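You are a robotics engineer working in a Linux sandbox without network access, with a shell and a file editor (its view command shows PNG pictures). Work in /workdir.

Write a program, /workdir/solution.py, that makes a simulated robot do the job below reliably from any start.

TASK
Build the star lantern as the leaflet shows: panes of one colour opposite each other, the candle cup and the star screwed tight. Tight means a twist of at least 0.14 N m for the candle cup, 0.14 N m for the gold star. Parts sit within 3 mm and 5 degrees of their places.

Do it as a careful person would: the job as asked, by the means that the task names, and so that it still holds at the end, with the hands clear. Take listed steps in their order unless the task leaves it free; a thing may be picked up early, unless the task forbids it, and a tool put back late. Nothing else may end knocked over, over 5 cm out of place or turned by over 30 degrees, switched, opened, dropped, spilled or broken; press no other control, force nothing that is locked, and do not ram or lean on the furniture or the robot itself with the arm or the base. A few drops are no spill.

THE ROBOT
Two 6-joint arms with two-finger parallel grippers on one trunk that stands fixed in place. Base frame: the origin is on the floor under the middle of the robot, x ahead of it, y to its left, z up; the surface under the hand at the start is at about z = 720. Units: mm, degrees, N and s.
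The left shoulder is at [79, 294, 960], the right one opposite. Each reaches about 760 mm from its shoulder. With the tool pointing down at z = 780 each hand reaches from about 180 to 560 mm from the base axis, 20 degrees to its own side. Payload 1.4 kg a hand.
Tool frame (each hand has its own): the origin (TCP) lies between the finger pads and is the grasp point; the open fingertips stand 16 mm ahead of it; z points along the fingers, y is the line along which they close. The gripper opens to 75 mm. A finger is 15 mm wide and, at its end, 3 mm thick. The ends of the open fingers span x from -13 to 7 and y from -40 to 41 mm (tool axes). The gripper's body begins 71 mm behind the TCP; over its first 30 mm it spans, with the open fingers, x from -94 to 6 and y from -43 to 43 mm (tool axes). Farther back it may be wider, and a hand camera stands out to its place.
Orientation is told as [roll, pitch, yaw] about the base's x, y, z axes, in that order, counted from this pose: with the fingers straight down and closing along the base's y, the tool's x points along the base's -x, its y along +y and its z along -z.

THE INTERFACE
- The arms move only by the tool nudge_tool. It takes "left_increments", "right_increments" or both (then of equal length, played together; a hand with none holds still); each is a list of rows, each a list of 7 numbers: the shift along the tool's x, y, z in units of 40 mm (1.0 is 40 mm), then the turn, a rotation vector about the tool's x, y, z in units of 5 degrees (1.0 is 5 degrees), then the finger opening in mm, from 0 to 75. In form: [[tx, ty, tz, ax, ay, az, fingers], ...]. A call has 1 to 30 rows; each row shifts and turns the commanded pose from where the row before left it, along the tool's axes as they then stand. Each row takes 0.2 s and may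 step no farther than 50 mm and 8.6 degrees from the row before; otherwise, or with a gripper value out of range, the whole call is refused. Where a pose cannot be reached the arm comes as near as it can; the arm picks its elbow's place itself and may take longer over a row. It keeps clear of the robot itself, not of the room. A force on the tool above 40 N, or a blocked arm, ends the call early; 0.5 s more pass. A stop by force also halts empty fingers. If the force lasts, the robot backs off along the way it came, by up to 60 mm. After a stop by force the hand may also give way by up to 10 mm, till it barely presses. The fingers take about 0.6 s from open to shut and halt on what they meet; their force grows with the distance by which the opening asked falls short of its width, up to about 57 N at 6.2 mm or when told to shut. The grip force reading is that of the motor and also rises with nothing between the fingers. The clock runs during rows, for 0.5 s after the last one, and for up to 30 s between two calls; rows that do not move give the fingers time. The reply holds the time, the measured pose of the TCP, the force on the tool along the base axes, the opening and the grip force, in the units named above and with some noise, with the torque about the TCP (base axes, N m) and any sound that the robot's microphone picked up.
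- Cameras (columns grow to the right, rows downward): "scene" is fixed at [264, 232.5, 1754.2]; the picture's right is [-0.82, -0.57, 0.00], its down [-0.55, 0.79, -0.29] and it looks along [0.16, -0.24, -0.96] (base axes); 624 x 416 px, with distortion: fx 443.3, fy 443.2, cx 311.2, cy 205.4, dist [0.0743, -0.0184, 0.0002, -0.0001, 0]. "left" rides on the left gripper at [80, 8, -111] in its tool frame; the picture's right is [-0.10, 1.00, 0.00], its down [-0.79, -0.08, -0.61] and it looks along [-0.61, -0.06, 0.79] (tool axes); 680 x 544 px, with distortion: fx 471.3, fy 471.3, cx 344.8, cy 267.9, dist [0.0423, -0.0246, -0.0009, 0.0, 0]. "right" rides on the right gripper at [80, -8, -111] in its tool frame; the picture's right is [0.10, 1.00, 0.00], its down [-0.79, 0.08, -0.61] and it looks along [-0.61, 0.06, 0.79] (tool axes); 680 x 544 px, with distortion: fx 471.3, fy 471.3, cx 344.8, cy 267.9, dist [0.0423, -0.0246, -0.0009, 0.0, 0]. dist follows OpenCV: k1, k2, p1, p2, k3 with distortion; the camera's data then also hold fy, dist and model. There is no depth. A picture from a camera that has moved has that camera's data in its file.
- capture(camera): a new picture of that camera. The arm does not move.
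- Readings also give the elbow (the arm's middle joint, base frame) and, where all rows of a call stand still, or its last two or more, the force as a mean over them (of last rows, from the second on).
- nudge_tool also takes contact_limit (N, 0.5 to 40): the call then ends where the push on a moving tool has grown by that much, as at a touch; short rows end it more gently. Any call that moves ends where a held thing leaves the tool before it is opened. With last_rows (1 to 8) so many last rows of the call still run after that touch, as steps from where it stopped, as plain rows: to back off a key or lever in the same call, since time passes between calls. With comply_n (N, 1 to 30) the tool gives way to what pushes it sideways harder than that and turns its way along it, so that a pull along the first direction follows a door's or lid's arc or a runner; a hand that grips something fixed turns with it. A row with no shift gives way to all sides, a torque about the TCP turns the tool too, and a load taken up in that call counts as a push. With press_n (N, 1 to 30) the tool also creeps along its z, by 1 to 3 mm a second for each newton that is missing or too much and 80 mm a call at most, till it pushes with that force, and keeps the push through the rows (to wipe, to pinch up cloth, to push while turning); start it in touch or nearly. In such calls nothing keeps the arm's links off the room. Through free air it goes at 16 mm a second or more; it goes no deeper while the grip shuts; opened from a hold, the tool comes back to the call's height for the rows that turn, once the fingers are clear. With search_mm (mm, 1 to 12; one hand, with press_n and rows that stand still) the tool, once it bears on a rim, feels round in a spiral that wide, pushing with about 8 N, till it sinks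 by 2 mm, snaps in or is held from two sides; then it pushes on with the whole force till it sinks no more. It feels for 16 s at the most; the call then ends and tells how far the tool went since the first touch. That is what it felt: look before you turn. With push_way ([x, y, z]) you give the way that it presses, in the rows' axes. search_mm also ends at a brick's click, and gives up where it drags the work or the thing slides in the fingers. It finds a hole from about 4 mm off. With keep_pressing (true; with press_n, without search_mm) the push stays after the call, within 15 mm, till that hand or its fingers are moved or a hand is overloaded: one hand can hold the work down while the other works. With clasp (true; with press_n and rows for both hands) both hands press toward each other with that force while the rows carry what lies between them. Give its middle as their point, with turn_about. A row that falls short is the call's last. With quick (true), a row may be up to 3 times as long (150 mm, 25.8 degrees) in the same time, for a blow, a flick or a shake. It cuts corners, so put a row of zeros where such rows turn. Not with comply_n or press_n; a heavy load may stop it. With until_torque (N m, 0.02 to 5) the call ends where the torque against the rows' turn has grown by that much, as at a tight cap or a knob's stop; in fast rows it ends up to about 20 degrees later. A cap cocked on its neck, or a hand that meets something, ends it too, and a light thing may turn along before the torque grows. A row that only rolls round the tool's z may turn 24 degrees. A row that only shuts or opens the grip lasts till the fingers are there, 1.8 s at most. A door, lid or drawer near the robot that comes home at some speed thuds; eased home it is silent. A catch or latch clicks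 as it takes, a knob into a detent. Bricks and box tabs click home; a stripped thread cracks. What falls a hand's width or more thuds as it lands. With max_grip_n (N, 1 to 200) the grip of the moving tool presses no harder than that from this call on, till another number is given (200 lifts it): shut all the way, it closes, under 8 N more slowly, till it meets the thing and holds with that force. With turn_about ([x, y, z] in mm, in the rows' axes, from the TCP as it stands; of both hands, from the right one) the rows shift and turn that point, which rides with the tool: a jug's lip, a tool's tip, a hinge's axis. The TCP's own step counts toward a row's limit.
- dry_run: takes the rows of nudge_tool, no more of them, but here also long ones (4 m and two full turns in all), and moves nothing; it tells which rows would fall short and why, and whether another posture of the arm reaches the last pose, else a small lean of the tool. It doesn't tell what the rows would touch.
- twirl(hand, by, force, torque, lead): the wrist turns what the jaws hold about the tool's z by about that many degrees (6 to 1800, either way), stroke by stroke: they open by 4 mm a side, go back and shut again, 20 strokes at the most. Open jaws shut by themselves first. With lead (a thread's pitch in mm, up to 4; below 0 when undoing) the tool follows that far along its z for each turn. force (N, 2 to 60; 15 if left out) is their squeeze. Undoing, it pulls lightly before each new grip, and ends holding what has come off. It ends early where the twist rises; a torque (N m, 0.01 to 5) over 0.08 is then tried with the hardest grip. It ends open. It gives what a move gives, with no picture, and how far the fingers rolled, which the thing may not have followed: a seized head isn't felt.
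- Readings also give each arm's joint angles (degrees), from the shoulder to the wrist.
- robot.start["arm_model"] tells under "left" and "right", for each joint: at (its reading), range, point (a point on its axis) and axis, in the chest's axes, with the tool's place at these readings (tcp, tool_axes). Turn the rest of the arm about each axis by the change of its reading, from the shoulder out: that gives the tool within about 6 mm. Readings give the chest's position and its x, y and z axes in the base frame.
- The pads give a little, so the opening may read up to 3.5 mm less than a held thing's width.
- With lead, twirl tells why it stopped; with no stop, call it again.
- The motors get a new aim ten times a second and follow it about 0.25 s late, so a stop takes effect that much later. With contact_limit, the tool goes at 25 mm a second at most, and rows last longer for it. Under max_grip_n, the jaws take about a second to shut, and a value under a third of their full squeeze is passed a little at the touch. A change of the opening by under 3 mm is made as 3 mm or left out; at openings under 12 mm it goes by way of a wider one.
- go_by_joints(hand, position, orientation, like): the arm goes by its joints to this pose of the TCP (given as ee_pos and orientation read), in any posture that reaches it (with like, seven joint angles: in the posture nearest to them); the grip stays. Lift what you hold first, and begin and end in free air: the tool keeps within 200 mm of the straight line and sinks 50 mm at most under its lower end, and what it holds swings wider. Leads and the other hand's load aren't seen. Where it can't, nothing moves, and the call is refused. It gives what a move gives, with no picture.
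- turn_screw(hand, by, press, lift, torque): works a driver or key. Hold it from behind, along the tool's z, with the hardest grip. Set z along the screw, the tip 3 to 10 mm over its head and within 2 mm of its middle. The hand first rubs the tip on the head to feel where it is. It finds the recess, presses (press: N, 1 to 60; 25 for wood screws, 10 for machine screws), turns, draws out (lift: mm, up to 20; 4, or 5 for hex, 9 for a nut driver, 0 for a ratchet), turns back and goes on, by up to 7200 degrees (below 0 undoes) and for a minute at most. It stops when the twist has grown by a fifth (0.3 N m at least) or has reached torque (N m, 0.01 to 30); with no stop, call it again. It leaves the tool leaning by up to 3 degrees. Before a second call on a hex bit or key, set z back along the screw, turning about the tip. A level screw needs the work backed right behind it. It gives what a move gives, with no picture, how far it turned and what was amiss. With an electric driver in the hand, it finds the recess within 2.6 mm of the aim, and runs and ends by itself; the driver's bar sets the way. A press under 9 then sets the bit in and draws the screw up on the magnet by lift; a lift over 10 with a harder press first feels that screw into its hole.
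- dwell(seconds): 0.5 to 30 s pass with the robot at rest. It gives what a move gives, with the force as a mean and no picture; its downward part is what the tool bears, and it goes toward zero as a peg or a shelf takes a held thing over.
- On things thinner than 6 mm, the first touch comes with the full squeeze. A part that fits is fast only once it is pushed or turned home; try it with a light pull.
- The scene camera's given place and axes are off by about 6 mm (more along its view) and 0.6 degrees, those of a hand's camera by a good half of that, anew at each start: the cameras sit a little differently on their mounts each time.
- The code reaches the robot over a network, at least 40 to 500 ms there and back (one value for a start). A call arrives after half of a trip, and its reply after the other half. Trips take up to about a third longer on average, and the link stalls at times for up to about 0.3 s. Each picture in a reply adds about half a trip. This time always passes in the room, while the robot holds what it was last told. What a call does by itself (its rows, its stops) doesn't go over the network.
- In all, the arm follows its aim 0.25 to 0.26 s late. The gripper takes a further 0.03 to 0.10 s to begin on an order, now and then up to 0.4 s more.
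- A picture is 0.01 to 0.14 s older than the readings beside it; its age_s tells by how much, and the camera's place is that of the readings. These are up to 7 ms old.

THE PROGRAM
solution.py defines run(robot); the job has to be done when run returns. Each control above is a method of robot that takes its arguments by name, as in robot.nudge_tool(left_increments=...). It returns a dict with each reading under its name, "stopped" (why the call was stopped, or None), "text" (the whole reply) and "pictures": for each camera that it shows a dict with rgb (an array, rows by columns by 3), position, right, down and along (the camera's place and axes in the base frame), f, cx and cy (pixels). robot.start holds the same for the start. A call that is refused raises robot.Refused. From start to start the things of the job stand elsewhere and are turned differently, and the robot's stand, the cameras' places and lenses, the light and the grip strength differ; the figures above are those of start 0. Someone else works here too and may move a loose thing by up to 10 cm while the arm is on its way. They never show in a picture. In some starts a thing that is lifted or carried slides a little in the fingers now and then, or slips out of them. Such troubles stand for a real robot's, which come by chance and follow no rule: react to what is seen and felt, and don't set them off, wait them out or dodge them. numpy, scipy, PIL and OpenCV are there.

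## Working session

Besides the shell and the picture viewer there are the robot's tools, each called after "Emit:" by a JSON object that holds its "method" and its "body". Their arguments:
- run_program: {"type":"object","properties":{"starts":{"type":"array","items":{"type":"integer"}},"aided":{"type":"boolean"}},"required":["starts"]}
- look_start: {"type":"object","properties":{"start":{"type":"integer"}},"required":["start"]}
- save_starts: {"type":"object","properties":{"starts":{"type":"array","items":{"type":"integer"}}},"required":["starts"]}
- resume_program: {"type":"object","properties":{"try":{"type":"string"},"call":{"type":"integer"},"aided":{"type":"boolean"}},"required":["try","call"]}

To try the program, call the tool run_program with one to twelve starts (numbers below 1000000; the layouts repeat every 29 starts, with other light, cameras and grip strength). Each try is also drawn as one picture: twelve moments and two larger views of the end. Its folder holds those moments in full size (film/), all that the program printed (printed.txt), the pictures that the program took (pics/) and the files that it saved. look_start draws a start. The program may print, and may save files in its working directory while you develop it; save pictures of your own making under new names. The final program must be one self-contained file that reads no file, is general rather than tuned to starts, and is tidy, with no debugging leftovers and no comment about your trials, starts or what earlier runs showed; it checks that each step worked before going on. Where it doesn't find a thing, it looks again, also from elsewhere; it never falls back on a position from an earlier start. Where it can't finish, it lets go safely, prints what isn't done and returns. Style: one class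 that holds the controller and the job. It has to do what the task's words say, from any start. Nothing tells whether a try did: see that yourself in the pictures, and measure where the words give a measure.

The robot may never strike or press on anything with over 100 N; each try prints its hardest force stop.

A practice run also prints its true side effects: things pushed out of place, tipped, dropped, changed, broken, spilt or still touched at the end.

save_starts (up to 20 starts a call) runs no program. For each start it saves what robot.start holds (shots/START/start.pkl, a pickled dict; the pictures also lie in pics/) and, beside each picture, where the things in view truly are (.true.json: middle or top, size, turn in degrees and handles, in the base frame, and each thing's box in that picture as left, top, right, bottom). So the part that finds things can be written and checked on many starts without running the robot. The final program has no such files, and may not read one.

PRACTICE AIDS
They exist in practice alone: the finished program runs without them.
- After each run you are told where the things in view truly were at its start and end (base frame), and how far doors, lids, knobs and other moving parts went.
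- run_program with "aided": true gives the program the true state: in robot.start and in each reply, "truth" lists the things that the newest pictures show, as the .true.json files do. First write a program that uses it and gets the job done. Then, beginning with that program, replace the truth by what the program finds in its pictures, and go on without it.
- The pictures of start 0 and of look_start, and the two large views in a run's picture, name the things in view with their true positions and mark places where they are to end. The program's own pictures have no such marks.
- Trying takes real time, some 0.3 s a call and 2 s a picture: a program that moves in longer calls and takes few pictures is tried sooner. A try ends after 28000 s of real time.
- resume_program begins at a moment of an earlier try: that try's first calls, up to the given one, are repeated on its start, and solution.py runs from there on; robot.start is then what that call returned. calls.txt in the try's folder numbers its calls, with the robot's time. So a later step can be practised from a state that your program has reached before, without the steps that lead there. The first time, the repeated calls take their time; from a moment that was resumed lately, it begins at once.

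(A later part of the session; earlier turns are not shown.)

```bash
cd /workdir; cat src/b_kin.py src/b_arm.py src/b_plan.py
```

```text
    # ---------------------------------------------------------------- kinematics
    # Joint angles are counted alike for both arms: azimuth, three pitches, wrist yaw and wrist roll.

    @staticmethod
    def links(arm, joints):
        """The frames at shoulder, elbow, wrist pitch, wrist centre and tool, for any number of postures."""
        angles = np.radians(joints)
        frames, here = [], pose(arm.foot)
        for angle, (a, b), offset in zip(np.moveaxis(angles, -1, 0), HINGES, LINKS):
            step = np.tile(np.eye(4), np.shape(angle) + (1, 1))
            step[..., a, a] = step[..., b, b] = np.cos(angle)
            step[..., b, a], step[..., a, b], step[..., :3, 3] = np.sin(angle), -np.sin(angle), offset
            here = here @ step
            frames.append(here)
        return np.array(frames[1:5] + [here @ FLANGE])

    def forward(self, arm, joints):
        return self.links(arm, joints)[-1]

    @staticmethod
    def backward(arm, tools):
        """The joint angles of tool poses; NaN where they are out of reach."""
        wrist = tools @ inverse(FLANGE)
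        x, y, z = np.moveaxis(wrist[..., :3, 3] - arm.foot, -1, 0)
        azimuth = np.arctan2(y, x)
        cos, sin = np.cos(azimuth)[..., None], np.sin(azimuth)[..., None]
        out, side = cos * wrist[..., 0, :3] + sin * wrist[..., 1, :3], cos * wrist[..., 1, :3] - sin * wrist[..., 0, :3]
        pitch = np.arctan2(out[..., 2], wrist[..., 2, 2])
        out, up = np.hypot(x, y) - LINKS[1][0] - LINKS[4][2] * np.sin(pitch), z - LINKS[4][2] * np.cos(pitch)
        upper, fore = LINKS[2][2], np.linalg.norm(LINKS[3])
        bend = (out ** 2 + up ** 2 - upper ** 2 - fore ** 2) / (2 * upper * fore)
        bend = np.arccos(np.where(np.abs(bend) < 1, bend, np.nan))
        shoulder = np.arctan2(out, up) - np.arctan2(fore * np.sin(bend), upper + fore * np.cos(bend))
        elbow = bend - np.arctan2(LINKS[3][0], LINKS[3][2])
        wrist_pitch = (pitch - shoulder - elbow + 1.5 * np.pi) % (2 * np.pi) - 1.5 * np.pi
        return np.degrees(np.stack([azimuth, shoulder, elbow, wrist_pitch, -np.arcsin(np.clip(side[..., 2], -1, 1)),
                                    np.arctan2(side[..., 0], side[..., 1])], -1))

    def jacobian(self, arm, joints, point):
        """How a point that rides on the tool shifts and turns per degree of each joint."""
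        shoulder, elbow, pitch, centre, tool = self.links(arm, joints)
        axes = np.array([Z, shoulder[:3, 1], elbow[:3, 1], pitch[:3, 1], centre[:3, 0], centre[:3, 2]])
        origins = np.array([arm.foot, shoulder[:3, 3], elbow[:3, 3], pitch[:3, 3], centre[:3, 3], centre[:3, 3]])
        return np.c_[np.radians(np.cross(axes, point - origins)), axes].T

    # ---------------------------------------------------------------- where the arms truly are

    def loads(self, arm, joints):
        """The hand's weight on each joint, scaled to about one."""
        frames = self.links(arm, joints)
        middle = frames[4] @ (-35, 0, -110, 1)
        levers = [np.cross(frames[n, ..., :3, axis], (middle - frames[n, ..., 3])[..., :3])[..., 2] / -scale
                  for n, axis, scale in ((0, 1, 450), (1, 1, 300), (2, 1, 120), (3, 0, 70), (3, 2, 12))]
        return np.stack([0 * levers[0]] + levers, -1)

    def skew(self, arm, joints):
        """By how much the joints truly stand off their readings, as far as the pictures have shown."""
        load = self.loads(arm, joints)
        _, offset, sag, play, free = arm.errors.reshape(5, 6)
        return offset + sag * load + play * np.tanh(5 * load) + free

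    @staticmethod
    def stand(arm):
        return moved(pose(arm.foot), arm.errors[:6]) @ pose(-arm.foot)

    def true_links(self, arm, joints=None):
        joints = arm.joints if joints is None else joints
        return self.stand(arm) @ self.links(arm, joints + self.skew(arm, joints))

    def tool(self, arm, joints=None):
        return self.true_links(arm, joints)[-1]

    def reach(self, arm, tools):
        """The joint readings at which the true tool has these poses; NaN where it cannot."""
        true = self.backward(arm, inverse(self.stand(arm)) @ tools)
        joints, near = true.copy(), ((true > LOWEST - 8) & (true < HIGHEST + 8)).all(-1)
        joints[near] -= self.skew(arm, true[near] - self.skew(arm, true[near]))
        return np.where(((joints > LOWEST) & (joints < HIGHEST)).all(-1, keepdims=True), joints, np.nan)

    def error_map(self, arm, point):
        """How each of the arm's errors shifts and turns a point that rides on the tool."""
        jacobian, load = self.jacobian(arm, arm.joints, point), self.loads(arm, arm.joints)
        stand = np.eye(6)
        stand[:3, 3:] = np.radians(np.cross(np.eye(3), point - arm.foot)).T
        return np.c_[stand, jacobian, jacobian * load, jacobian * np.tanh(5 * load), jacobian]

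    def learn(self, arm, view):
        """Takes a hand camera's fitted pose into the estimate of its arm's errors."""
        gain = arm.doubt @ self.error_map(arm, view.guess[:3, 3]).T @ np.linalg.inv(view.spread)
        arm.errors = arm.errors + gain @ difference(view.pose, view.guess)
        kept = np.linalg.inv(np.linalg.inv(view.spread) + np.linalg.inv(9 * view.doubt))
        arm.doubt = arm.doubt - gain @ (view.spread - kept) @ gain.T
        self.carry_along(arm)

    def carry_along(self, arm):
        if arm.held:
            arm.held.pose = self.tool(arm) @ arm.grasp

    def read(self, reply):
        """Takes over the readings of a reply. The tool's pose refines the coarser joint readings.

        A link trails its motor by its backlash, but a brisk step throws it ahead.
        """
        self.reply = reply
        for arm in self.arms:
            read = np.array(reply[arm.name + '_joint angles'])[[0, 1, 3, 4, 5, 6]]
            joints = (read - (0, 0, 90, 90, 90, 0)) * (-arm.side, 1, 1, 1, arm.side, arm.side)
            axes = Rotation.from_euler('xyz', reply[arm.name + '_orientation'], degrees=True).as_matrix() @ DOWN
            tool, scale = pose(reply[arm.name + '_ee_pos'], axes), np.array([3, 3, 3, 1, 1, 1.0])
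            jacobian = self.jacobian(arm, joints, tool[:3, 3]) / scale[:, None]
            miss = difference(tool, self.forward(arm, joints)) / scale
            joints = joints + np.linalg.solve(jacobian.T @ jacobian + np.eye(6), jacobian.T @ miss)
            step, arm.motors = joints - arm.motors, joints
            joints = np.where(np.abs(step) > THROW, joints + np.sign(step) * BACKLASH,
                              np.clip(arm.joints, joints - BACKLASH, joints + BACKLASH))
            fade = np.r_[np.ones(24), np.exp(-np.abs(joints - arm.joints) / 8)]
            arm.errors = arm.errors * fade
            arm.doubt = arm.doubt * np.outer(fade, fade) + np.diag((1 - fade ** 2) * ARM_DOUBT ** 2)
            arm.joints, arm.width = joints, reply[arm.name + '_gripper_width']
            self.carry_along(arm)

    # ---------------------------------------------------------------- moving against joint friction

    def band(self, arm, joints):
        """How far each joint's aim has to lie off the middle of its friction band to keep it moving."""
        return arm.wear * (FRICTION + LOAD_FRICTION * np.abs(self.loads(arm, joints)))

    def resting(self, arm, joints):
        """The aim that keeps joints in the middle of their friction band, under the weight of the hand and its part."""
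        aim = joints - SAG * self.loads(arm, joints)
        if arm.held:
            middle = placed(self.forward(arm, joints) @ arm.grasp, arm.held.shape.middle * Z)
            aim = aim + self.lean(arm, joints, HANDLING[arm.held.kind].weight * Z, middle)
        return aim

    def anchor(self, arm):
        """Gives the arm an absolute aim where it stands, as the sum of many steps does not stay true."""
        for rise in (0, 2):
            arm.aimed = np.clip(self.resting(arm, arm.joints) - (0, rise, 0, 0, 0, 0), LOWEST, HIGHEST)
            tool = self.forward(arm, arm.aimed)
            angles = Rotation.from_matrix(tool[:3, :3] @ DOWN).as_euler('xyz', degrees=True)
            try:
                self.read(self.robot.go_by_joints(hand=arm.name, position=tool[:3, 3].tolist(), orientation=angles.tolist()))
                arm.adrift = False
                return
            except self.robot.Refused:
                continue
        arm.aimed, arm.adrift = arm.joints, True

    def play(self, arm, aims, **options):
        """Sends joint aims, one a row. Tells whether they all ran."""
        rows = []
        for aim in aims:
            for count in range(1, 9):
                tools = self.forward(arm, np.linspace(arm.aimed, aim, count + 1))
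                steps = np.array([difference(step, np.eye(4)) for step in inverse(tools[:-1]) @ tools[1:]])
                if (np.linalg.norm(steps.reshape(-1, 2, 3), axis=2) < (49, 8.4)).all():
                    break
            rows += [[*(step[:3] / 40).tolist(), *(step[3:] / 5).tolist(), float(arm.opening)] for step in steps]
            arm.aimed = aim
        for chunk in np.array_split(rows, -(-len(rows) // 30)):
            self.read(self.robot.nudge_tool(**{arm.name + '_increments': chunk.tolist()}, max_grip_n=arm.squeeze, **options))
            if self.reply['stopped']:
                arm.stop = self.reply['stopped']
                self.anchor(arm)
                return False
        return True

    def lean(self, arm, joints, force, point):
        """How far the aims must lie beyond the joints for a point on the tool to bear on something with a force."""
        return np.degrees(self.jacobian(arm, joints, point)[:3].T @ force) / STIFFNESS

    def follow(self, arm, path, speed=1.0, learn=True, push=None, **options):
        """Runs along a joint path, with each joint's aim ahead of it by its friction, or keeping up a push."""
        path = np.array(path)
        tools, turns = self.forward(arm, path), np.diff(path, axis=0)
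        lengths = np.maximum(np.linalg.norm(np.diff(tools[:, :3, 3], axis=0), axis=1) / 28, np.abs(turns).max(1) / 5)
        marks = np.r_[0, np.cumsum(lengths + 1e-6)]
        share = np.linspace(0, 1, int(1.4 * marks[-1] / speed) + 3)
        share = marks[-1] * share ** 2 * (3 - 2 * share)
        postures = np.array([np.interp(share, marks, column) for column in path.T]).T
        ways, steps = np.zeros(6), np.diff(postures, axis=0)
        aims = []
        for posture, step in zip(postures[1:], steps):
            ways = np.where(np.abs(step) > 0.15 / len(steps), np.sign(step), ways)
            lean = self.lean(arm, posture, *push) if push else 0
            aims.append(self.resting(arm, posture) + ways * self.band(arm, posture) + lean)
        done = self.play(arm, aims + [aims[-1], aims[-1] if push else self.resting(arm, path[-1])], **options)
        if done and learn:
            short = (path[-1] - arm.joints) * ways * (np.abs(steps[-3:].sum(0)) > 0.4) / self.band(arm, path[-1])
            arm.wear = np.clip(arm.wear + np.clip(0.15 * short, -0.05, 0.05), 0.6, 1.6)
        return done

    def trim(self, arm, goal, point, weights, tries=10):
        """Taps single joints with short pulses until the weighted miss of a point on the tool is below one."""
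        choices = np.array(list(itertools.product((0, 1), repeat=6)), float)[1:]
        jacobian = weights @ self.jacobian(arm, goal, point)
        effect, band = (jacobian ** 2).sum(0), self.band(arm, goal)
        for attempt in range(tries):
            miss = jacobian @ (goal - arm.joints)
            if miss @ miss < 1 + 0.2 * max(attempt - 3, 0):
                return True
            used = jacobian * choices[:, None]
            normal = used.transpose(0, 2, 1) @ used + np.diag(0.1 * effect + 1e-3)
            steps = np.linalg.solve(normal, (miss @ used)[..., None])[..., 0]
            scatter = choices * band * 0.1 + 0.3 * np.abs(steps)
            step = steps[(((miss - steps @ jacobian.T) ** 2).sum(1) + scatter ** 2 @ effect).argmin()]
            ways, before = np.sign(step), arm.joints
            side = (ways > 0).astype(int), np.arange(6)
            pulse = self.resting(arm, before) + ways * arm.kick[side] * band + 1.2 * step
            if not self.play(arm, [pulse, pulse, self.resting(arm, before + step)]):
                return False
            gone = (arm.joints - before) * ways
            change = 0.5 * (np.abs(step) - gone) / band + 0.07 * (gone < 0.04)
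            arm.kick[side] += np.abs(ways) * np.clip(change, -0.25, 0.25)
            arm.kick = np.clip(arm.kick, 0.5, 2.2)
        return np.linalg.norm(jacobian @ (goal - arm.joints)) < 1

    def relax(self, arm):
        """Lets the arm rest where it stands, without pushing."""
        self.play(arm, [self.resting(arm, arm.joints)] * 2)

    def fingers(self, arm, opening, squeeze=None):
        """Sets the opening, or shuts the fingers with a given force."""
        arm.opening, arm.squeeze = min(opening, 75), squeeze or arm.squeeze
        self.play(arm, [arm.aimed] * (3 if opening == 0 else 1))

    # ---------------------------------------------------------------- keeping clear

    def arm_bodies(self, arm, blur, joints=None, opening=None):
        frames = self.true_links(arm, joints)
        half = (arm.width if opening is None else opening) / 2
        return ([Record(shape=form, pose=frames[n], blur=blur) for n, form in LINK_SHAPES.items()]
                + [Record(shape=form, pose=frames[4] @ pose(sign * half * Y), blur=blur / 2)
                   for sign, form in FINGERS.items()])

    def other(self, arm):
        return self.arms[arm is self.arms[0]]

    def obstacles(self, arm, ignore=(), partner=True):
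        """The solids that an arm has to avoid."""
        surroundings = [Record(shape=SURROUNDINGS, pose=self.board.pose)]
        return self.known([arm.held, *ignore]) + surroundings + (self.arm_bodies(self.other(arm), 12) if partner else [])

    @staticmethod
    def room(points, radii, bodies):
        """For each row of balls, the least distance to each of the bodies' solids, up to 30."""
        planes, boxes = solids_of(bodies)
        grown = np.concatenate([np.full(len(body.shape.boxes), getattr(body, 'blur', 0)) for body in bodies])[:, None]
        low, high = (boxes.min(1) - grown).astype(np.float32), (boxes.max(1) + grown).astype(np.float32)
        near = np.flatnonzero((low < points.max((0, 1)) + 70).all(1) & (high > points.min((0, 1)) - 70).all(1))
        rough = points.astype(np.float32)[..., None]
        apart = sum(np.maximum(np.maximum(low[near, n] - rough[:, :, n], rough[:, :, n] - high[near, n]), 0) ** 2
                    for n in range(3))
        row, ball, solid = np.nonzero(apart < ((radii + 30) ** 2)[:, None])
        boxed, solid = np.sqrt(apart[row, ball, solid]), near[solid]
        beyond = (np.einsum('nkd,nd->nk', planes[solid, :, :3], points[row, ball]) - planes[solid, :, 3]).max(1, initial=-99)
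        least = np.full((len(points), len(planes)), 30.0)
        np.minimum.at(least, (row, solid), np.where(boxed > 0, np.maximum(beyond, boxed), beyond) - radii[ball])
        return least

    def gaps(self, arm, postures, bodies, opening=None, load=None):
        """How far the arm, with its load (points in the tool's frame), stays from each solid and from the trunk."""
        finger = FINGER_BALLS + (0, (arm.width if opening is None else opening) / 2, 0, 0)
        groups = [*LINK_BALLS.items(), (4, finger), (4, finger * (1, -1, 1, 1))]
        if load is not None:
            groups.append((4, np.c_[load, np.zeros(len(load))]))
        radii, least = np.concatenate([balls[:, 3] for _, balls in groups]), []
        for chunk in np.array_split(postures, len(postures) // 40 + 1):
            frames = self.true_links(arm, chunk)
            points = np.concatenate([balls[:, :3] @ frames[n, :, :3, :3].transpose(0, 2, 1) + frames[n, :, None, :3, 3]
                                     for n, balls in groups], 1)
            trunk = (np.hypot(points[..., 0], np.maximum(np.abs(points[..., 1]) - 330, 0)) - radii - 150
                     + np.maximum(points[..., 2] - radii - 1020, 0))
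            least.append(np.c_[self.room(points, radii, bodies), trunk.min(1)])
        return np.concatenate(least)

    def clearance(self, arm, postures, bodies, opening=None, load=None):
        return self.gaps(arm, postures, bodies, opening, load).min(1)

    @staticmethod
    def load_of(arm):
        return placed(arm.grasp, arm.held.shape.cloud) if arm.held else None

    def route(self, arm, goal, margin=16):
        """A joint path to a posture that keeps clear of everything, or None."""
        bodies, load = self.obstacles(arm), self.load_of(arm)
        ends = np.array([arm.joints, goal])
        at_ends, weights = self.gaps(arm, ends, bodies, load=load), np.array([9, 9, 7, 4, 3, 2])
        if at_ends[1].min() < -2:
            return None
        at_ends = np.minimum(at_ends, at_ends.min(1, keepdims=True).clip(7))

        def free(postures):
            away = np.linalg.norm((postures[:, None] - ends) * weights, axis=2)
            needed = np.minimum(margin, (at_ends - 1.5 + 0.15 * away[..., None]).min(1))
            needed[:, -1] = at_ends[:, -1].min() - 4
            fine = (self.gaps(arm, postures, bodies, load=load) >= needed).all(1)
            if arm.held:
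                fine &= self.over_table(self.tool(arm, postures)[:, :3, 3]) | (away.min(1) < 80)
            return fine

        nodes, known, upward = ends, {}, np.array([0, -1, 0.25, 0.6, 0, 0])
        risen = self.reach(arm, np.concatenate([lifted(self.tool(arm, ends), height) for height in (20, 45, 90, 150, 220)]))
        for scatter in (0, 0.15, 0.5, 1, 1, 1.5, 2):
            if scatter:
                first, second = (self.random.choice(nodes[:20], 30) for _ in range(2))
                extra = first + self.random.random((30, 1)) * (second - first) + self.random.uniform(0, 20, (30, 1)) * upward
                extra = extra + scatter * self.random.normal(0, (8, 6, 10, 12, 12, 12), (30, 6))
            else:
                extra = np.concatenate([ends + rise * upward for rise in (7, 14, 22, 32)] + [risen[self.leeway(risen) > 0]])
            extra = np.clip(extra, LOWEST, HIGHEST)
            nodes = np.r_[nodes, extra[free(extra)]]
            costs = np.linalg.norm((nodes[:, None] - nodes) * weights, axis=2) + 40
            for _ in range(70):
                for pair, fine in known.items():
                    costs[pair] = costs[pair[::-1]] = costs[pair] * fine
                before, chain = dijkstra(costs, indices=1, return_predecessors=True)[1], [0]
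                while before[chain[-1]] >= 0:
                    chain.append(before[chain[-1]])
                if len(chain) == 1:
                    break
                for a, b in zip(chain, chain[1:]):
                    if (a, b) not in known:
                        known[a, b] = free(np.linspace(nodes[a], nodes[b], int(costs[a, b] / 18) + 1)).all()
                    if not known[a, b]:
                        break
                else:
                    return nodes[chain]
        return None

    def over_table(self, points):
        local = placed(inverse(self.board.pose), points)
        return (local[..., 0] > -262) & (np.abs(local[..., 1]) < 470)

    def travel(self, arm, goal, path=None):
        """Takes the arm to a posture through free air. If the other arm is in the way, that one gives way."""
        other = self.other(arm)
        if np.isnan(goal).any():
            raise Setback(f'a goal of the {arm.name} arm is out of reach')
        if self.clearance(arm, goal[None], self.arm_bodies(other, 12), load=self.load_of(arm))[0] < 15:
            self.travel(other, other.home)
        for _ in range(3):
            self.anchor(arm)
            path = self.route(arm, goal) if path is None else path
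            if path is None and not other.held and np.abs(other.joints - other.home).max() > 5:
                self.travel(other, other.home)
                path = self.route(arm, goal)
            for margin in (7, 7, 3):
                path = self.route(arm, goal, margin) if path is None else path
            if path is None:
                raise Setback(f'no free way for the {arm.name} arm')
            done = self.follow(arm, np.concatenate([np.linspace(a, b, 8) for a, b in zip(path, path[1:])]))
            self.check_hold(arm)
            if done and not arm.adrift and np.abs(arm.joints - goal).max() < 3:
                return
            path = None
        raise Setback(f'the {arm.name} arm does not get to its goal')

    @staticmethod
    def leeway(postures):
        """How many degrees the joints have to their limits; negative out of reach."""
        return np.nan_to_num(np.minimum(postures - LOWEST, HIGHEST - postures).min(-1), nan=-1)

    def straight(self, arm, start, end, count=8):
        """The postures along a straight move of the tool; NaN where it leaves the reach."""
        change = difference(end, start)
        return self.reach(arm, np.array([moved(start, share * change) for share in np.linspace(0, 1, count)]))

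    def slide(self, arm, goal, speed=0.4, push=None):
        """Moves the tool straight to a pose, as far as it can reach."""
        path = self.straight(arm, self.tool(arm), goal, 12)
        path = [arm.joints, *path[1:][np.isfinite(path[1:]).all(1)]]
        done = len(path) > 1 and self.follow(arm, path, speed, False, push)
        self.check_hold(arm)
        return done
```

```bash
cd /workdir; cat src/c_look.py src/d_survey.py
```

```text
    # ---------------------------------------------------------------- looking

    def known(self, but=()):
        skipped = [id(body) for body in but]
        return [body for body in self.things if body.pose is not None and id(body) not in skipped]

    def resting_things(self, but=()):
        return self.known([arm.held for arm in self.arms] + list(but))

    def snap(self, name):
        return self.view_of(self.robot.capture(camera=name)['pictures'][name], name)

    def look_over(self):
        """A picture of the scene camera, whose pose is known once the board has been found."""
        view = self.snap('scene')
        view.screens = [body for arm in self.arms for body in self.arm_bodies(arm, 5)]
        view.pose = view.guess = self.scene_pose if self.board else view.pose
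        view.spread, view.sure = spread(0.3, 0.02), True
        return view

    def find_mount(self, arm, view):
        """Finds how the camera sits on its hand from the outline of the open fingers."""
        given = inverse(self.forward(arm, arm.joints)) @ view.pose
        lines = [(FINGER_OUTLINE + (0, arm.width / 2, 0)) * (1, sign, 1) for sign in (-1, 1)]
        fingers = Record(shape=shape([edge for line in lines for edge in zip(line, line[1:])]), pose=np.eye(4))
        own = Record(**{**vars(view), 'pose': given, 'guess': given, 'spread': spread(2.5, 0.2),
                        'screens': [Record(shape=PALM, pose=pose(-99 * Z))]})
        score = self.match(own, [fingers], own, [given @ pose(depth * Z) for depth in range(-6, 7, 2)], 26, keep=4)
        if score > arm.mount_score:
            arm.mount, arm.mount_score = own.pose if score > 0.6 else given, score
        arm.lens = {name: vars(view)[name] for name in ('size', 'focal', 'centre', 'dist')}

    def screen(self, arm, view):
        """Tells a hand camera's view what its own fingers and the other arm hide."""
        tool = view.pose @ inverse(arm.mount)
        view.screens = [Record(shape=PALM, pose=tool, blur=2), *self.arm_bodies(self.other(arm), 4)] + [
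            Record(shape=form, pose=tool @ pose(sign * arm.width / 2 * Y), blur=1.5) for sign, form in FINGERS.items()]

    def tool_doubt(self, arm, point):
        errors = self.error_map(arm, point)
        return errors @ arm.doubt @ errors.T + spread(0.4, 0.08)

    def draws(self, item, count):
        """A body's or camera's guessed pose, and others scattered as widely as the guess is doubtful."""
        changes = self.random.multivariate_normal(np.zeros(6), item.spread, count)
        return [item.guess] + [moved(item.guess, change) for change in changes]

    def place_view(self, view, marks):
        """Fits a hand camera's pose to some bodies. Tells how surprising the result is."""
        wide = np.sqrt(view.spread.diagonal()[3:].max())
        self.match(view, marks, view, self.draws(view, 4 + int(12 * wide)), 16 + 14 * wide, self.known(marks),
                   keep=2 + int(2 * wide))
        change = difference(view.pose, view.guess)
        surprise = change @ np.linalg.solve(view.spread, change)
        view.fair = view.score > (0.45 if view.marks > 150 else 0.55) and view.marks > 20 and surprise < 20 + view.marks / 6
        return surprise

    def look(self, arm, unsure=()):
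        """A picture of a hand's camera, placed by the edges of the things at rest in it.

        Things whose place is unsure are only used if the others do not suffice.
        """
        view = self.snap(arm.name)
        if arm.mount_score < 0.8 and arm.width > 60 and not arm.held:
            self.find_mount(arm, view)
        view.pose = view.guess = self.tool(arm) @ arm.mount
        view.spread = self.tool_doubt(arm, view.pose[:3, 3])
        self.screen(arm, view)
        marks = [body for body in self.resting_things(unsure) if body.firm]
        view.sure = self.place_view(view, marks) < 60 and view.score > 0.52 and view.marks > 120
        if view.sure:
            self.learn(arm, view)
            view.fair, view.guess, view.spread = True, view.pose, 9 * view.doubt + spread(0.3, 0.05)
        elif not view.fair and unsure:
            view.spread = 3 * view.spread
            self.place_view(view, marks + [body for body in unsure if body.pose is not None])
        if not view.fair:
            view.pose = view.guess
        self.screen(arm, view)
        return view

    def stations(self, arm, point, distances, rolls):
        """Free postures from which the arm's camera sees a point above its fingers."""
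        sight = arm.mount[:3, :3] @ unit(Z - 0.2 * Y)
        spots = [pose(arm.mount[:3, 3] + distance * sight) @ spun(roll, sight) for distance in distances for roll in rolls]
        headings = np.array([held_at(point, yaw, tilt) for yaw in range(-120, 121, 15) for tilt in (-25, -10, 5, 20, 32, 44, 56)])
        tools = np.concatenate([headings @ inverse(spot) for spot in spots])
        postures = self.reach(arm, tools)
        postures, other = postures[self.leeway(postures) > 3], self.other(arm)
        bodies = self.obstacles(arm) + [body for posture in other.soon for body in self.arm_bodies(other, 12, posture)]
        return postures[self.clearance(arm, postures, bodies, 75) > 17] if len(postures) else postures

    def insight(self, arm, posture, subjects):
        """How doubtful, measured by their slack, some bodies would remain after a picture from a posture."""
        view = Record(pose=self.tool(arm, posture) @ arm.mount, spread=spread(2, 0.5), **arm.lens)
        view.guess = view.pose
        self.screen(arm, view)
        bodies = subjects + self.known(subjects)
        matches = [(view, body, mark[0], *self.traced(view, body, mark)[1:], np.full(len(mark[0]), 0.5))
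                   for body, mark in zip(bodies, self.outlines(view, bodies, [], 14)) if len(mark[0])]
        for body in subjects:
            body.guess = body.pose
        self.solve(matches, [view, *subjects], 1, rounds=1)
        return sum(np.log(self.vagueness(body) + 0.3) for body in subjects)

    def tolerance(self, body):
        """Turns a body's error in base axes into shares of its slack. A leaning pane may lean a little more or less."""
        if body.kind not in HANDLING:
            return np.eye(6)
        slack, across = np.array(HANDLING[body.kind].slack), unit(np.cross(Z, body.pose[:3, 0]))
        if body.kind != 'pane':
            return np.diag(1 / slack) @ self.in_axes(body.pose)
        slack[3] += 8 * abs(body.pose[2, 1])
        return np.diag(1 / slack) @ self.in_axes(pose(axes=np.c_[np.cross(across, Z), across, Z]))

    def vagueness(self, body):
        return np.trace(self.tolerance(body) @ body.doubt @ self.tolerance(body).T)

    def watch(self, arm, point, subjects, distances=(170, 215, 270, 330), avoid=(), steep=0, heading=None):
        """Takes an arm to where its camera will learn most about some bodies. Tells whether there was such a place.

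        If it is to look along some heading, either way, the camera may lie on its side.
        """
        rolls = (0,) if heading is None else (0, 35, -35, 70, -70)
        postures = self.stations(arm, point, distances, rolls)
        if len(postures) < 12:
            postures = np.r_[postures, self.stations(arm, point, (390, 450), rolls)]
        postures = self.random.permutation(postures)
        sights = unit((self.tool(arm, postures) @ arm.mount)[:, :3, 3] - point)
        askew = np.zeros(len(postures)) if heading is None else np.abs(np.cross(unit(sights * (1, 1, 0)), heading)[:, 2])
        fresh = (sights @ np.reshape([unit(used.pose[:3, 3] - point) for used in avoid], (-1, 3)).T < 0.93).all(1)
        postures = postures[fresh & (askew < askew[fresh].min(initial=1) + 0.33)][:70]
        costs = [self.insight(arm, posture, subjects) + np.abs(posture - arm.joints).max() / 400
                 + steep * unit(point - (self.tool(arm, posture) @ arm.mount)[:3, 3])[2] for posture in postures]
        for index in np.argsort(costs)[:4]:
            path = self.route(arm, postures[index])
            if path is not None:
                self.travel(arm, postures[index], path)
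                self.open_wide(arm)
                return True
        return False

    def bare_board(self, view):
        """The pixels at which a view shows the points of a grid on the board."""
        spots = placed(self.board.pose, np.mgrid[-200:120:20, -400:401:20, 0:1].reshape(3, -1).T)
        return self.project(view, spots[self.visible(view, spots, self.known())]).round().astype(int)

    def tint(self, view, colour):
        """How well each pixel has a part's colour, judged against the grey of the board."""
        pixels = self.bare_board(view)
        if len(pixels) > 15:
            self.greys[view.name] = np.median(view.image[pixels[:, 1], pixels[:, 0]], 0)
        grey = self.greys.get(view.name, np.full(3, 170, np.float32))
        red, green, blue = np.moveaxis(np.log(view.image / grey + 0.03), -1, 0)
        warm, yellow, lit = red - green, green - blue, ramp(np.maximum(red, green), -1.8, -1.2)
        return lit * {
            'brass': lambda: ramp(yellow, 0.42, 0.65) * ramp(warm, 0.8, 0.6) * ramp(warm, -0.05, 0.05),
            'wood': lambda: ramp(warm, 0.27, 0.35) * ramp(warm, 0.7, 0.6) * ramp(yellow, 0.15, 0.25) * ramp(yellow, 0.7, 0.55),
            'red': lambda: ramp(warm - yellow, 0.2, 0.4),
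            'green': lambda: ramp(warm, -0.12, -0.25),
            'wax': lambda: ramp(blue, 0.05, 0.2) * ramp(yellow, 0.2, 0.1),
            'post': lambda: ramp(yellow, 0.06, 0.12) * ramp(yellow, 0.3, 0.22) * ramp(warm, 0.22, 0.15) * ramp(red, -0.3, 0),
            'tin': lambda: ramp(warm, 0.02, 0.05) * ramp(warm, 0.3, 0.2) * ramp(yellow, 0.25, 0.15),
        }[colour]()

    def silhouette(self, view, bodies):
        mask = np.zeros(view.image.shape[:2], np.uint8)
        for body in bodies:
            for solid in body.shape.solids:
                corners = placed(body.pose, solid)
                if ((corners - view.pose[:3, 3]) @ view.pose[:3, 2]).max() > 10:
                    cv2.fillConvexPoly(mask, cv2.convexHull(self.project(view, corners).round().astype(np.int32)), 1)
        return mask

    def stands_out(self, view, body, tint, open_ground):
        """How much more of its colour there is within a body's silhouette than around it."""
        inside = self.silhouette(view, [body])
        width = 14 * view.focal[0] / np.linalg.norm(view.pose[:3, 3] - body.pose[:3, 3])
        around = cv2.dilate(inside, np.ones((2 * int(min(width, 30)) + 1,) * 2, np.uint8)) > inside
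        inside, around = (inside > 0) & open_ground, around & open_ground
        return (tint[inside].sum() - 0.7 * tint[around].sum()) / (inside.sum() + 10)

    def levels(self, point):
        """The heights of the surfaces at or just beside a point: table, board, racks, base and a frame that lies about."""
        x, y, _ = placed(inverse(self.board.pose), point)
        levels = [] if -200 < x < 110 and abs(y) < 405 else [self.board.pose[2, 3] - 9]
        for body in self.resting_things():
            if body.kind in ('board', 'base', 'frame') and body.seat is None:
                low, high, local = body.shape.boxes.min(1), body.shape.boxes.max(1), placed(inverse(body.pose), point)
                under = ((low - 10 < local) & (local < high + 10) & (high - low > 25))[:, :2].all(1)
                levels += list(body.pose[2, 3] + high[under, 2])
        return levels

    @staticmethod
    def ways_to_rest(part, point, step, safe=False):
        """The poses in which a part may stand or lie with its middle over a point; if safe, without rolling away."""
        way = HANDLING[part.kind]
        return [pose(point + height * Z) @ spun(yaw) @ spun(tip, X) @ spun(roll) @ pose(-part.shape.middle * Z)
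                for tip, roll, height in way.stances + ([] if safe else way.falls)
                for yaw in range(0, 360 if tip % 180 else 360 // len(way.turns), step)]

    def by_colour(self, view, part, starts, radius, tint):
        """Slides a part's silhouette from each starting pose over a map of its colour. Gives the poses, best first."""
        span, found = int(radius), []
        tint = np.pad(tint.astype(np.float32) - 0.4, span)
        for start in starts:
            inside = self.silhouette(view, [Record(shape=part.shape, pose=start)])
            x, y, width, height = cv2.boundingRect(inside)
            if width:
                _, best, _, cell = cv2.minMaxLoc(cv2.matchTemplate(
                    tint[y:y + height + 2 * span, x:x + width + 2 * span],
                    inside[y:y + height, x:x + width].astype(np.float32), cv2.TM_CCORR))
                middle = placed(start, part.shape.middle * Z)
                shifted = self.at_height(view, self.project(view, middle) + cell - span, middle[2])[0]
                found.append((best, pose(shifted - middle) @ start))
        return [entry[1] for entry in sorted(found, key=lambda entry: -entry[0])]

    def settle_on(self, view, part, starts, radius, tint, open_ground):
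        """Fits a part at rest from several starting poses. Gives its merit by edges and colour, and its pose.

        A pose counts less if it is mostly hidden, and not at all if it lies within something else.
        """
        others, best, candidates = self.known([part]), (0, None), []
        if part.kind == 'star':
            part.spread = spread(5, 7)
            for part.guess in self.by_colour(view, part, starts, radius, tint * open_ground)[:8]:
                candidates += self.search(view, [part], part, self.draws(part, 10), radius / 8, others, 2)
        else:
            part.spread = spread((30, 30, 0.7), (0.4, 0.4, 30))
            for tipped in {round(start[2, 2], 2) for start in starts}:
                alike = [start for start in starts if round(start[2, 2], 2) == tipped]
                candidates += self.search(view, [part], part, alike, radius, others, 2 + len(alike) // 12, fixed=False)
        for candidate in candidates:
            part.pose = part.guess = candidate
            self.fit([view], [part], [part], others)
            colour = 0.8 if part.kind == 'roof' else self.stands_out(view, part, tint, open_ground)
            points, solid = placed(part.pose, part.shape.cloud), [body for body in self.known([part, self.board]) if body.firm]
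            merit = (part.score * (0.5 + 0.6 * np.clip(colour, -0.3, 0.8)) * ramp(self.visible(view, points, others).mean(), 0.1, 0.6)
                     * (self.room(points[None], np.zeros(len(points)), solid).min() > -6))
            best = max(best, (merit, part.pose), key=lambda entry: entry[0])
        return best

    def find(self, view, part, near=None):
        """Looks for a loose part all over a picture: near patches of its colour, by its edges."""
        part.pose = None
        tint = self.tint(view, part.colour)
        alike = [body for body in self.known([self.board]) if body.colour == part.colour or body.kind == 'roof']
        open_ground = cv2.dilate(self.silhouette(view, alike), np.ones((3, 3), np.uint8)) == 0
        cells = np.mgrid[0:view.size[1]:3, 0:view.size[0]:3][::-1].reshape(2, -1).T
        height = min(part.shape.middle, 20)
        spots = self.at_height(view, cells, self.board.pose[2, 3] + height)
        x, y, _ = placed(inverse(self.board.pose), spots).T
        usable = (x > -268) & (x < 125) & (np.abs(y) < 430)
        if near is not None:
            usable &= np.linalg.norm(spots - near, axis=1) < 45
        cells, spots = cells[usable], spots[usable]
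        shown = self.visible(view, spots, [self.board])
        cells, spots = cells[shown], spots[shown]
        if len(spots) < 50:
            return False
        scales = view.focal[0] / np.linalg.norm(spots - view.pose[:3, 3], axis=1)
        sizes, best = np.ptp(part.shape.cloud, axis=0), (0, None)
        size, blur = sizes.max(), min(sizes[0] * np.median(scales) / 4, 15)
        strength = cv2.GaussianBlur(tint * open_ground, (0, 0), blur)
        strength = (strength - 0.7 * cv2.blur(strength, (int(10 * blur),) * 2))[cells[:, 1], cells[:, 0]]
        for _ in range(5):
            peak = strength.argmax()
            if strength[peak] < 0.03 or best[0] > 0.66:
                break
            for level in self.levels(spots[peak]):
                point = self.at_height(view, cells[peak], level + height)[0] - height * Z
                starts, radius = self.ways_to_rest(part, point, 6 if size > 100 else 15), (0.3 * size + 18) * scales[peak]
                best = max(best, self.settle_on(view, part, starts, radius, tint, open_ground), key=lambda entry: entry[0])
                part.pose = None
            strength = strength * (np.linalg.norm(spots - spots[peak], axis=1) > 0.4 * size + 12)
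        part.merit, part.pose = best if best[0] > 0.36 else (0, None)
        return part.pose is not None

    def find_board(self, view):
        """Finds the board's pose in the scene camera's picture, if it can, and corrects that camera by it."""
        stock = [(SHAPES[kind], np.eye(4)) for kind in ('board', 'base')] + [
            (SHAPES[kind], socket) for kind, rack in RACKS.items() for socket in rack.sockets]
        stocked = shape(np.concatenate([placed(where, form.edges) for form, where in stock]),
                        [placed(where, solid) for form, where in stock for solid in form.solids])
        board = Record(shape=stocked, pose=pose((600, 0, 729)), guess=pose((600, 0, 729)),
                       spread=spread((200, 200, 1), (0.01, 0.01, 2)))
        starts = [pose((x, y, 729)) @ spun(yaw) for x in range(480, 721, 40) for y in range(-200, 201, 50) for yaw in (-2, 2)]
        self.match(view, [board], board, starts, 40, keep=6)
        view.spread = spread(5, 0.4)
        self.fit([view], [board], [board, view])
        self.scene_pose = view.pose
        return board.pose if board.score > 0.45 else None

    # ---------------------------------------------------------------- finding the parts

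    def survey(self):
        """Finds the board and the parts, and lets each arm find out where it truly is."""
        self.things, self.board = [], None
        for arm in self.arms:
            self.anchor(arm)
        first = self.look_over()
        board = self.find_board(first)
        if board is None:
            for arm in self.arms:
                self.follow(arm, [arm.joints, arm.home])
            raise Setback('the board is not to be seen')
        self.board, self.base = self.add('board', board), self.add('base', board)
        self.posts = [self.add('post', board @ socket) for socket in RACKS['post'].sockets]
        self.panes = [self.add('pane', board @ socket @ spun(1.9, X)) for socket in RACKS['pane'].sockets]
        self.go_home()
        view = max(first, self.look_over(), key=lambda view: len(self.bare_board(view)))
        self.frame, self.roof, self.candle, self.cup, self.star = loose = [
            self.add(kind) for kind in ('frame', 'roof', 'candle', 'cup', 'star')]
        for part in loose:
            self.find(view, part)
        for arm in self.arms:
            self.calibrate(arm)
        for part in [part for part in loose if part.pose is None or not self.inspect(part)]:
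            self.attempt(partial(self.locate, part))
        for part in loose:
            part.firm = False
        self.tell_colours(view)

    def calibrate(self, arm):
        """Looks at the board from several sides, until the arm's errors are known."""
        views = []
        for spot in [(0, 0, 0), (-90, 170 * arm.side, 0), (-40, 60 * arm.side, 0), (-60, 0, 0), (0, 0, 0)]:
            if len(views) < 3 and self.watch(arm, placed(self.board.pose, spot), [self.base], (340, 400), views):
                view = self.look(arm, [self.star])
                views += [view] * int(view.sure)
        self.travel(arm, arm.home)

    def tell_colours(self, view):
        """Sorts the panes into two red and two green ones. If a view leaves a doubt, a hand's camera looks as well."""
        grid, arm = np.mgrid[-40:41:5, -1.5:1.6:3, 10:125:5].reshape(3, -1).T, self.arms[1]
        verdicts, views = np.zeros(4), []
        for _ in range(5):
            redness = self.tint(view, 'red') - self.tint(view, 'green')
            for number, pane in enumerate(self.panes):
                points = placed(pane.pose, grid)
                pixels = self.project(view, points[self.visible(view, points, self.known())]).round().astype(int)
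                verdicts[number] += redness[pixels[:, 1], pixels[:, 0]].sum() / (len(pixels) + 25)
                pane.colour = 'red' if verdicts[number] > 0 else 'green'
            if (verdicts > 0.4).sum() == (verdicts < -0.4).sum() == 2:
                return
            self.watch(arm, np.mean([pane.pose[:3, 3] for pane in self.panes], 0) + 80 * Z, [], (300, 360), views, steep=3)
            view = self.look(arm)
            views.append(view)
        raise Setback('the colours of the panes are not to be told')

    def locate(self, part):
        """Looks for a part: from above with the arms out of the way, then with the hands' cameras."""
        self.go_home()
        for spot in [None, None, (-120, 0), (-120, -150), (-120, 150), (20, -250), (20, 250), (-230, -100), (-230, 100), (60, 0)]:
            if spot is None:
                view = self.look_over()
            else:
                arm = self.arms[int(spot[1] <= 0)]
                if not self.watch(arm, placed(self.board.pose, (*spot, 0)), [], (300, 360), steep=3):
                    continue
                view = self.look(arm)
            if self.find(view, part) and self.inspect(part):
                return
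        raise Setback(f'the {part.kind} is not to be found')

    def inspect(self, part):
        """Finds out from close by just how a part rests. Tells whether it is there."""
        believed, middle = part.pose, placed(part.pose, part.shape.middle * Z)
        for arm in sorted(self.arms, key=lambda arm: np.linalg.norm(arm.foot - middle)):
            part.pose, part.firm, part.spread = believed, False, spread(5, 10)
            if not arm.held and self.watch(arm, middle, [part], (215, 270, 330), steep=5):
                view = self.look(arm, [part])
                if part.kind != 'star' and self.confirm(view, part):
                    return True
                if self.find(view, part, middle) and self.confirm(view, part):
                    return True
        part.pose = None
        return False
```

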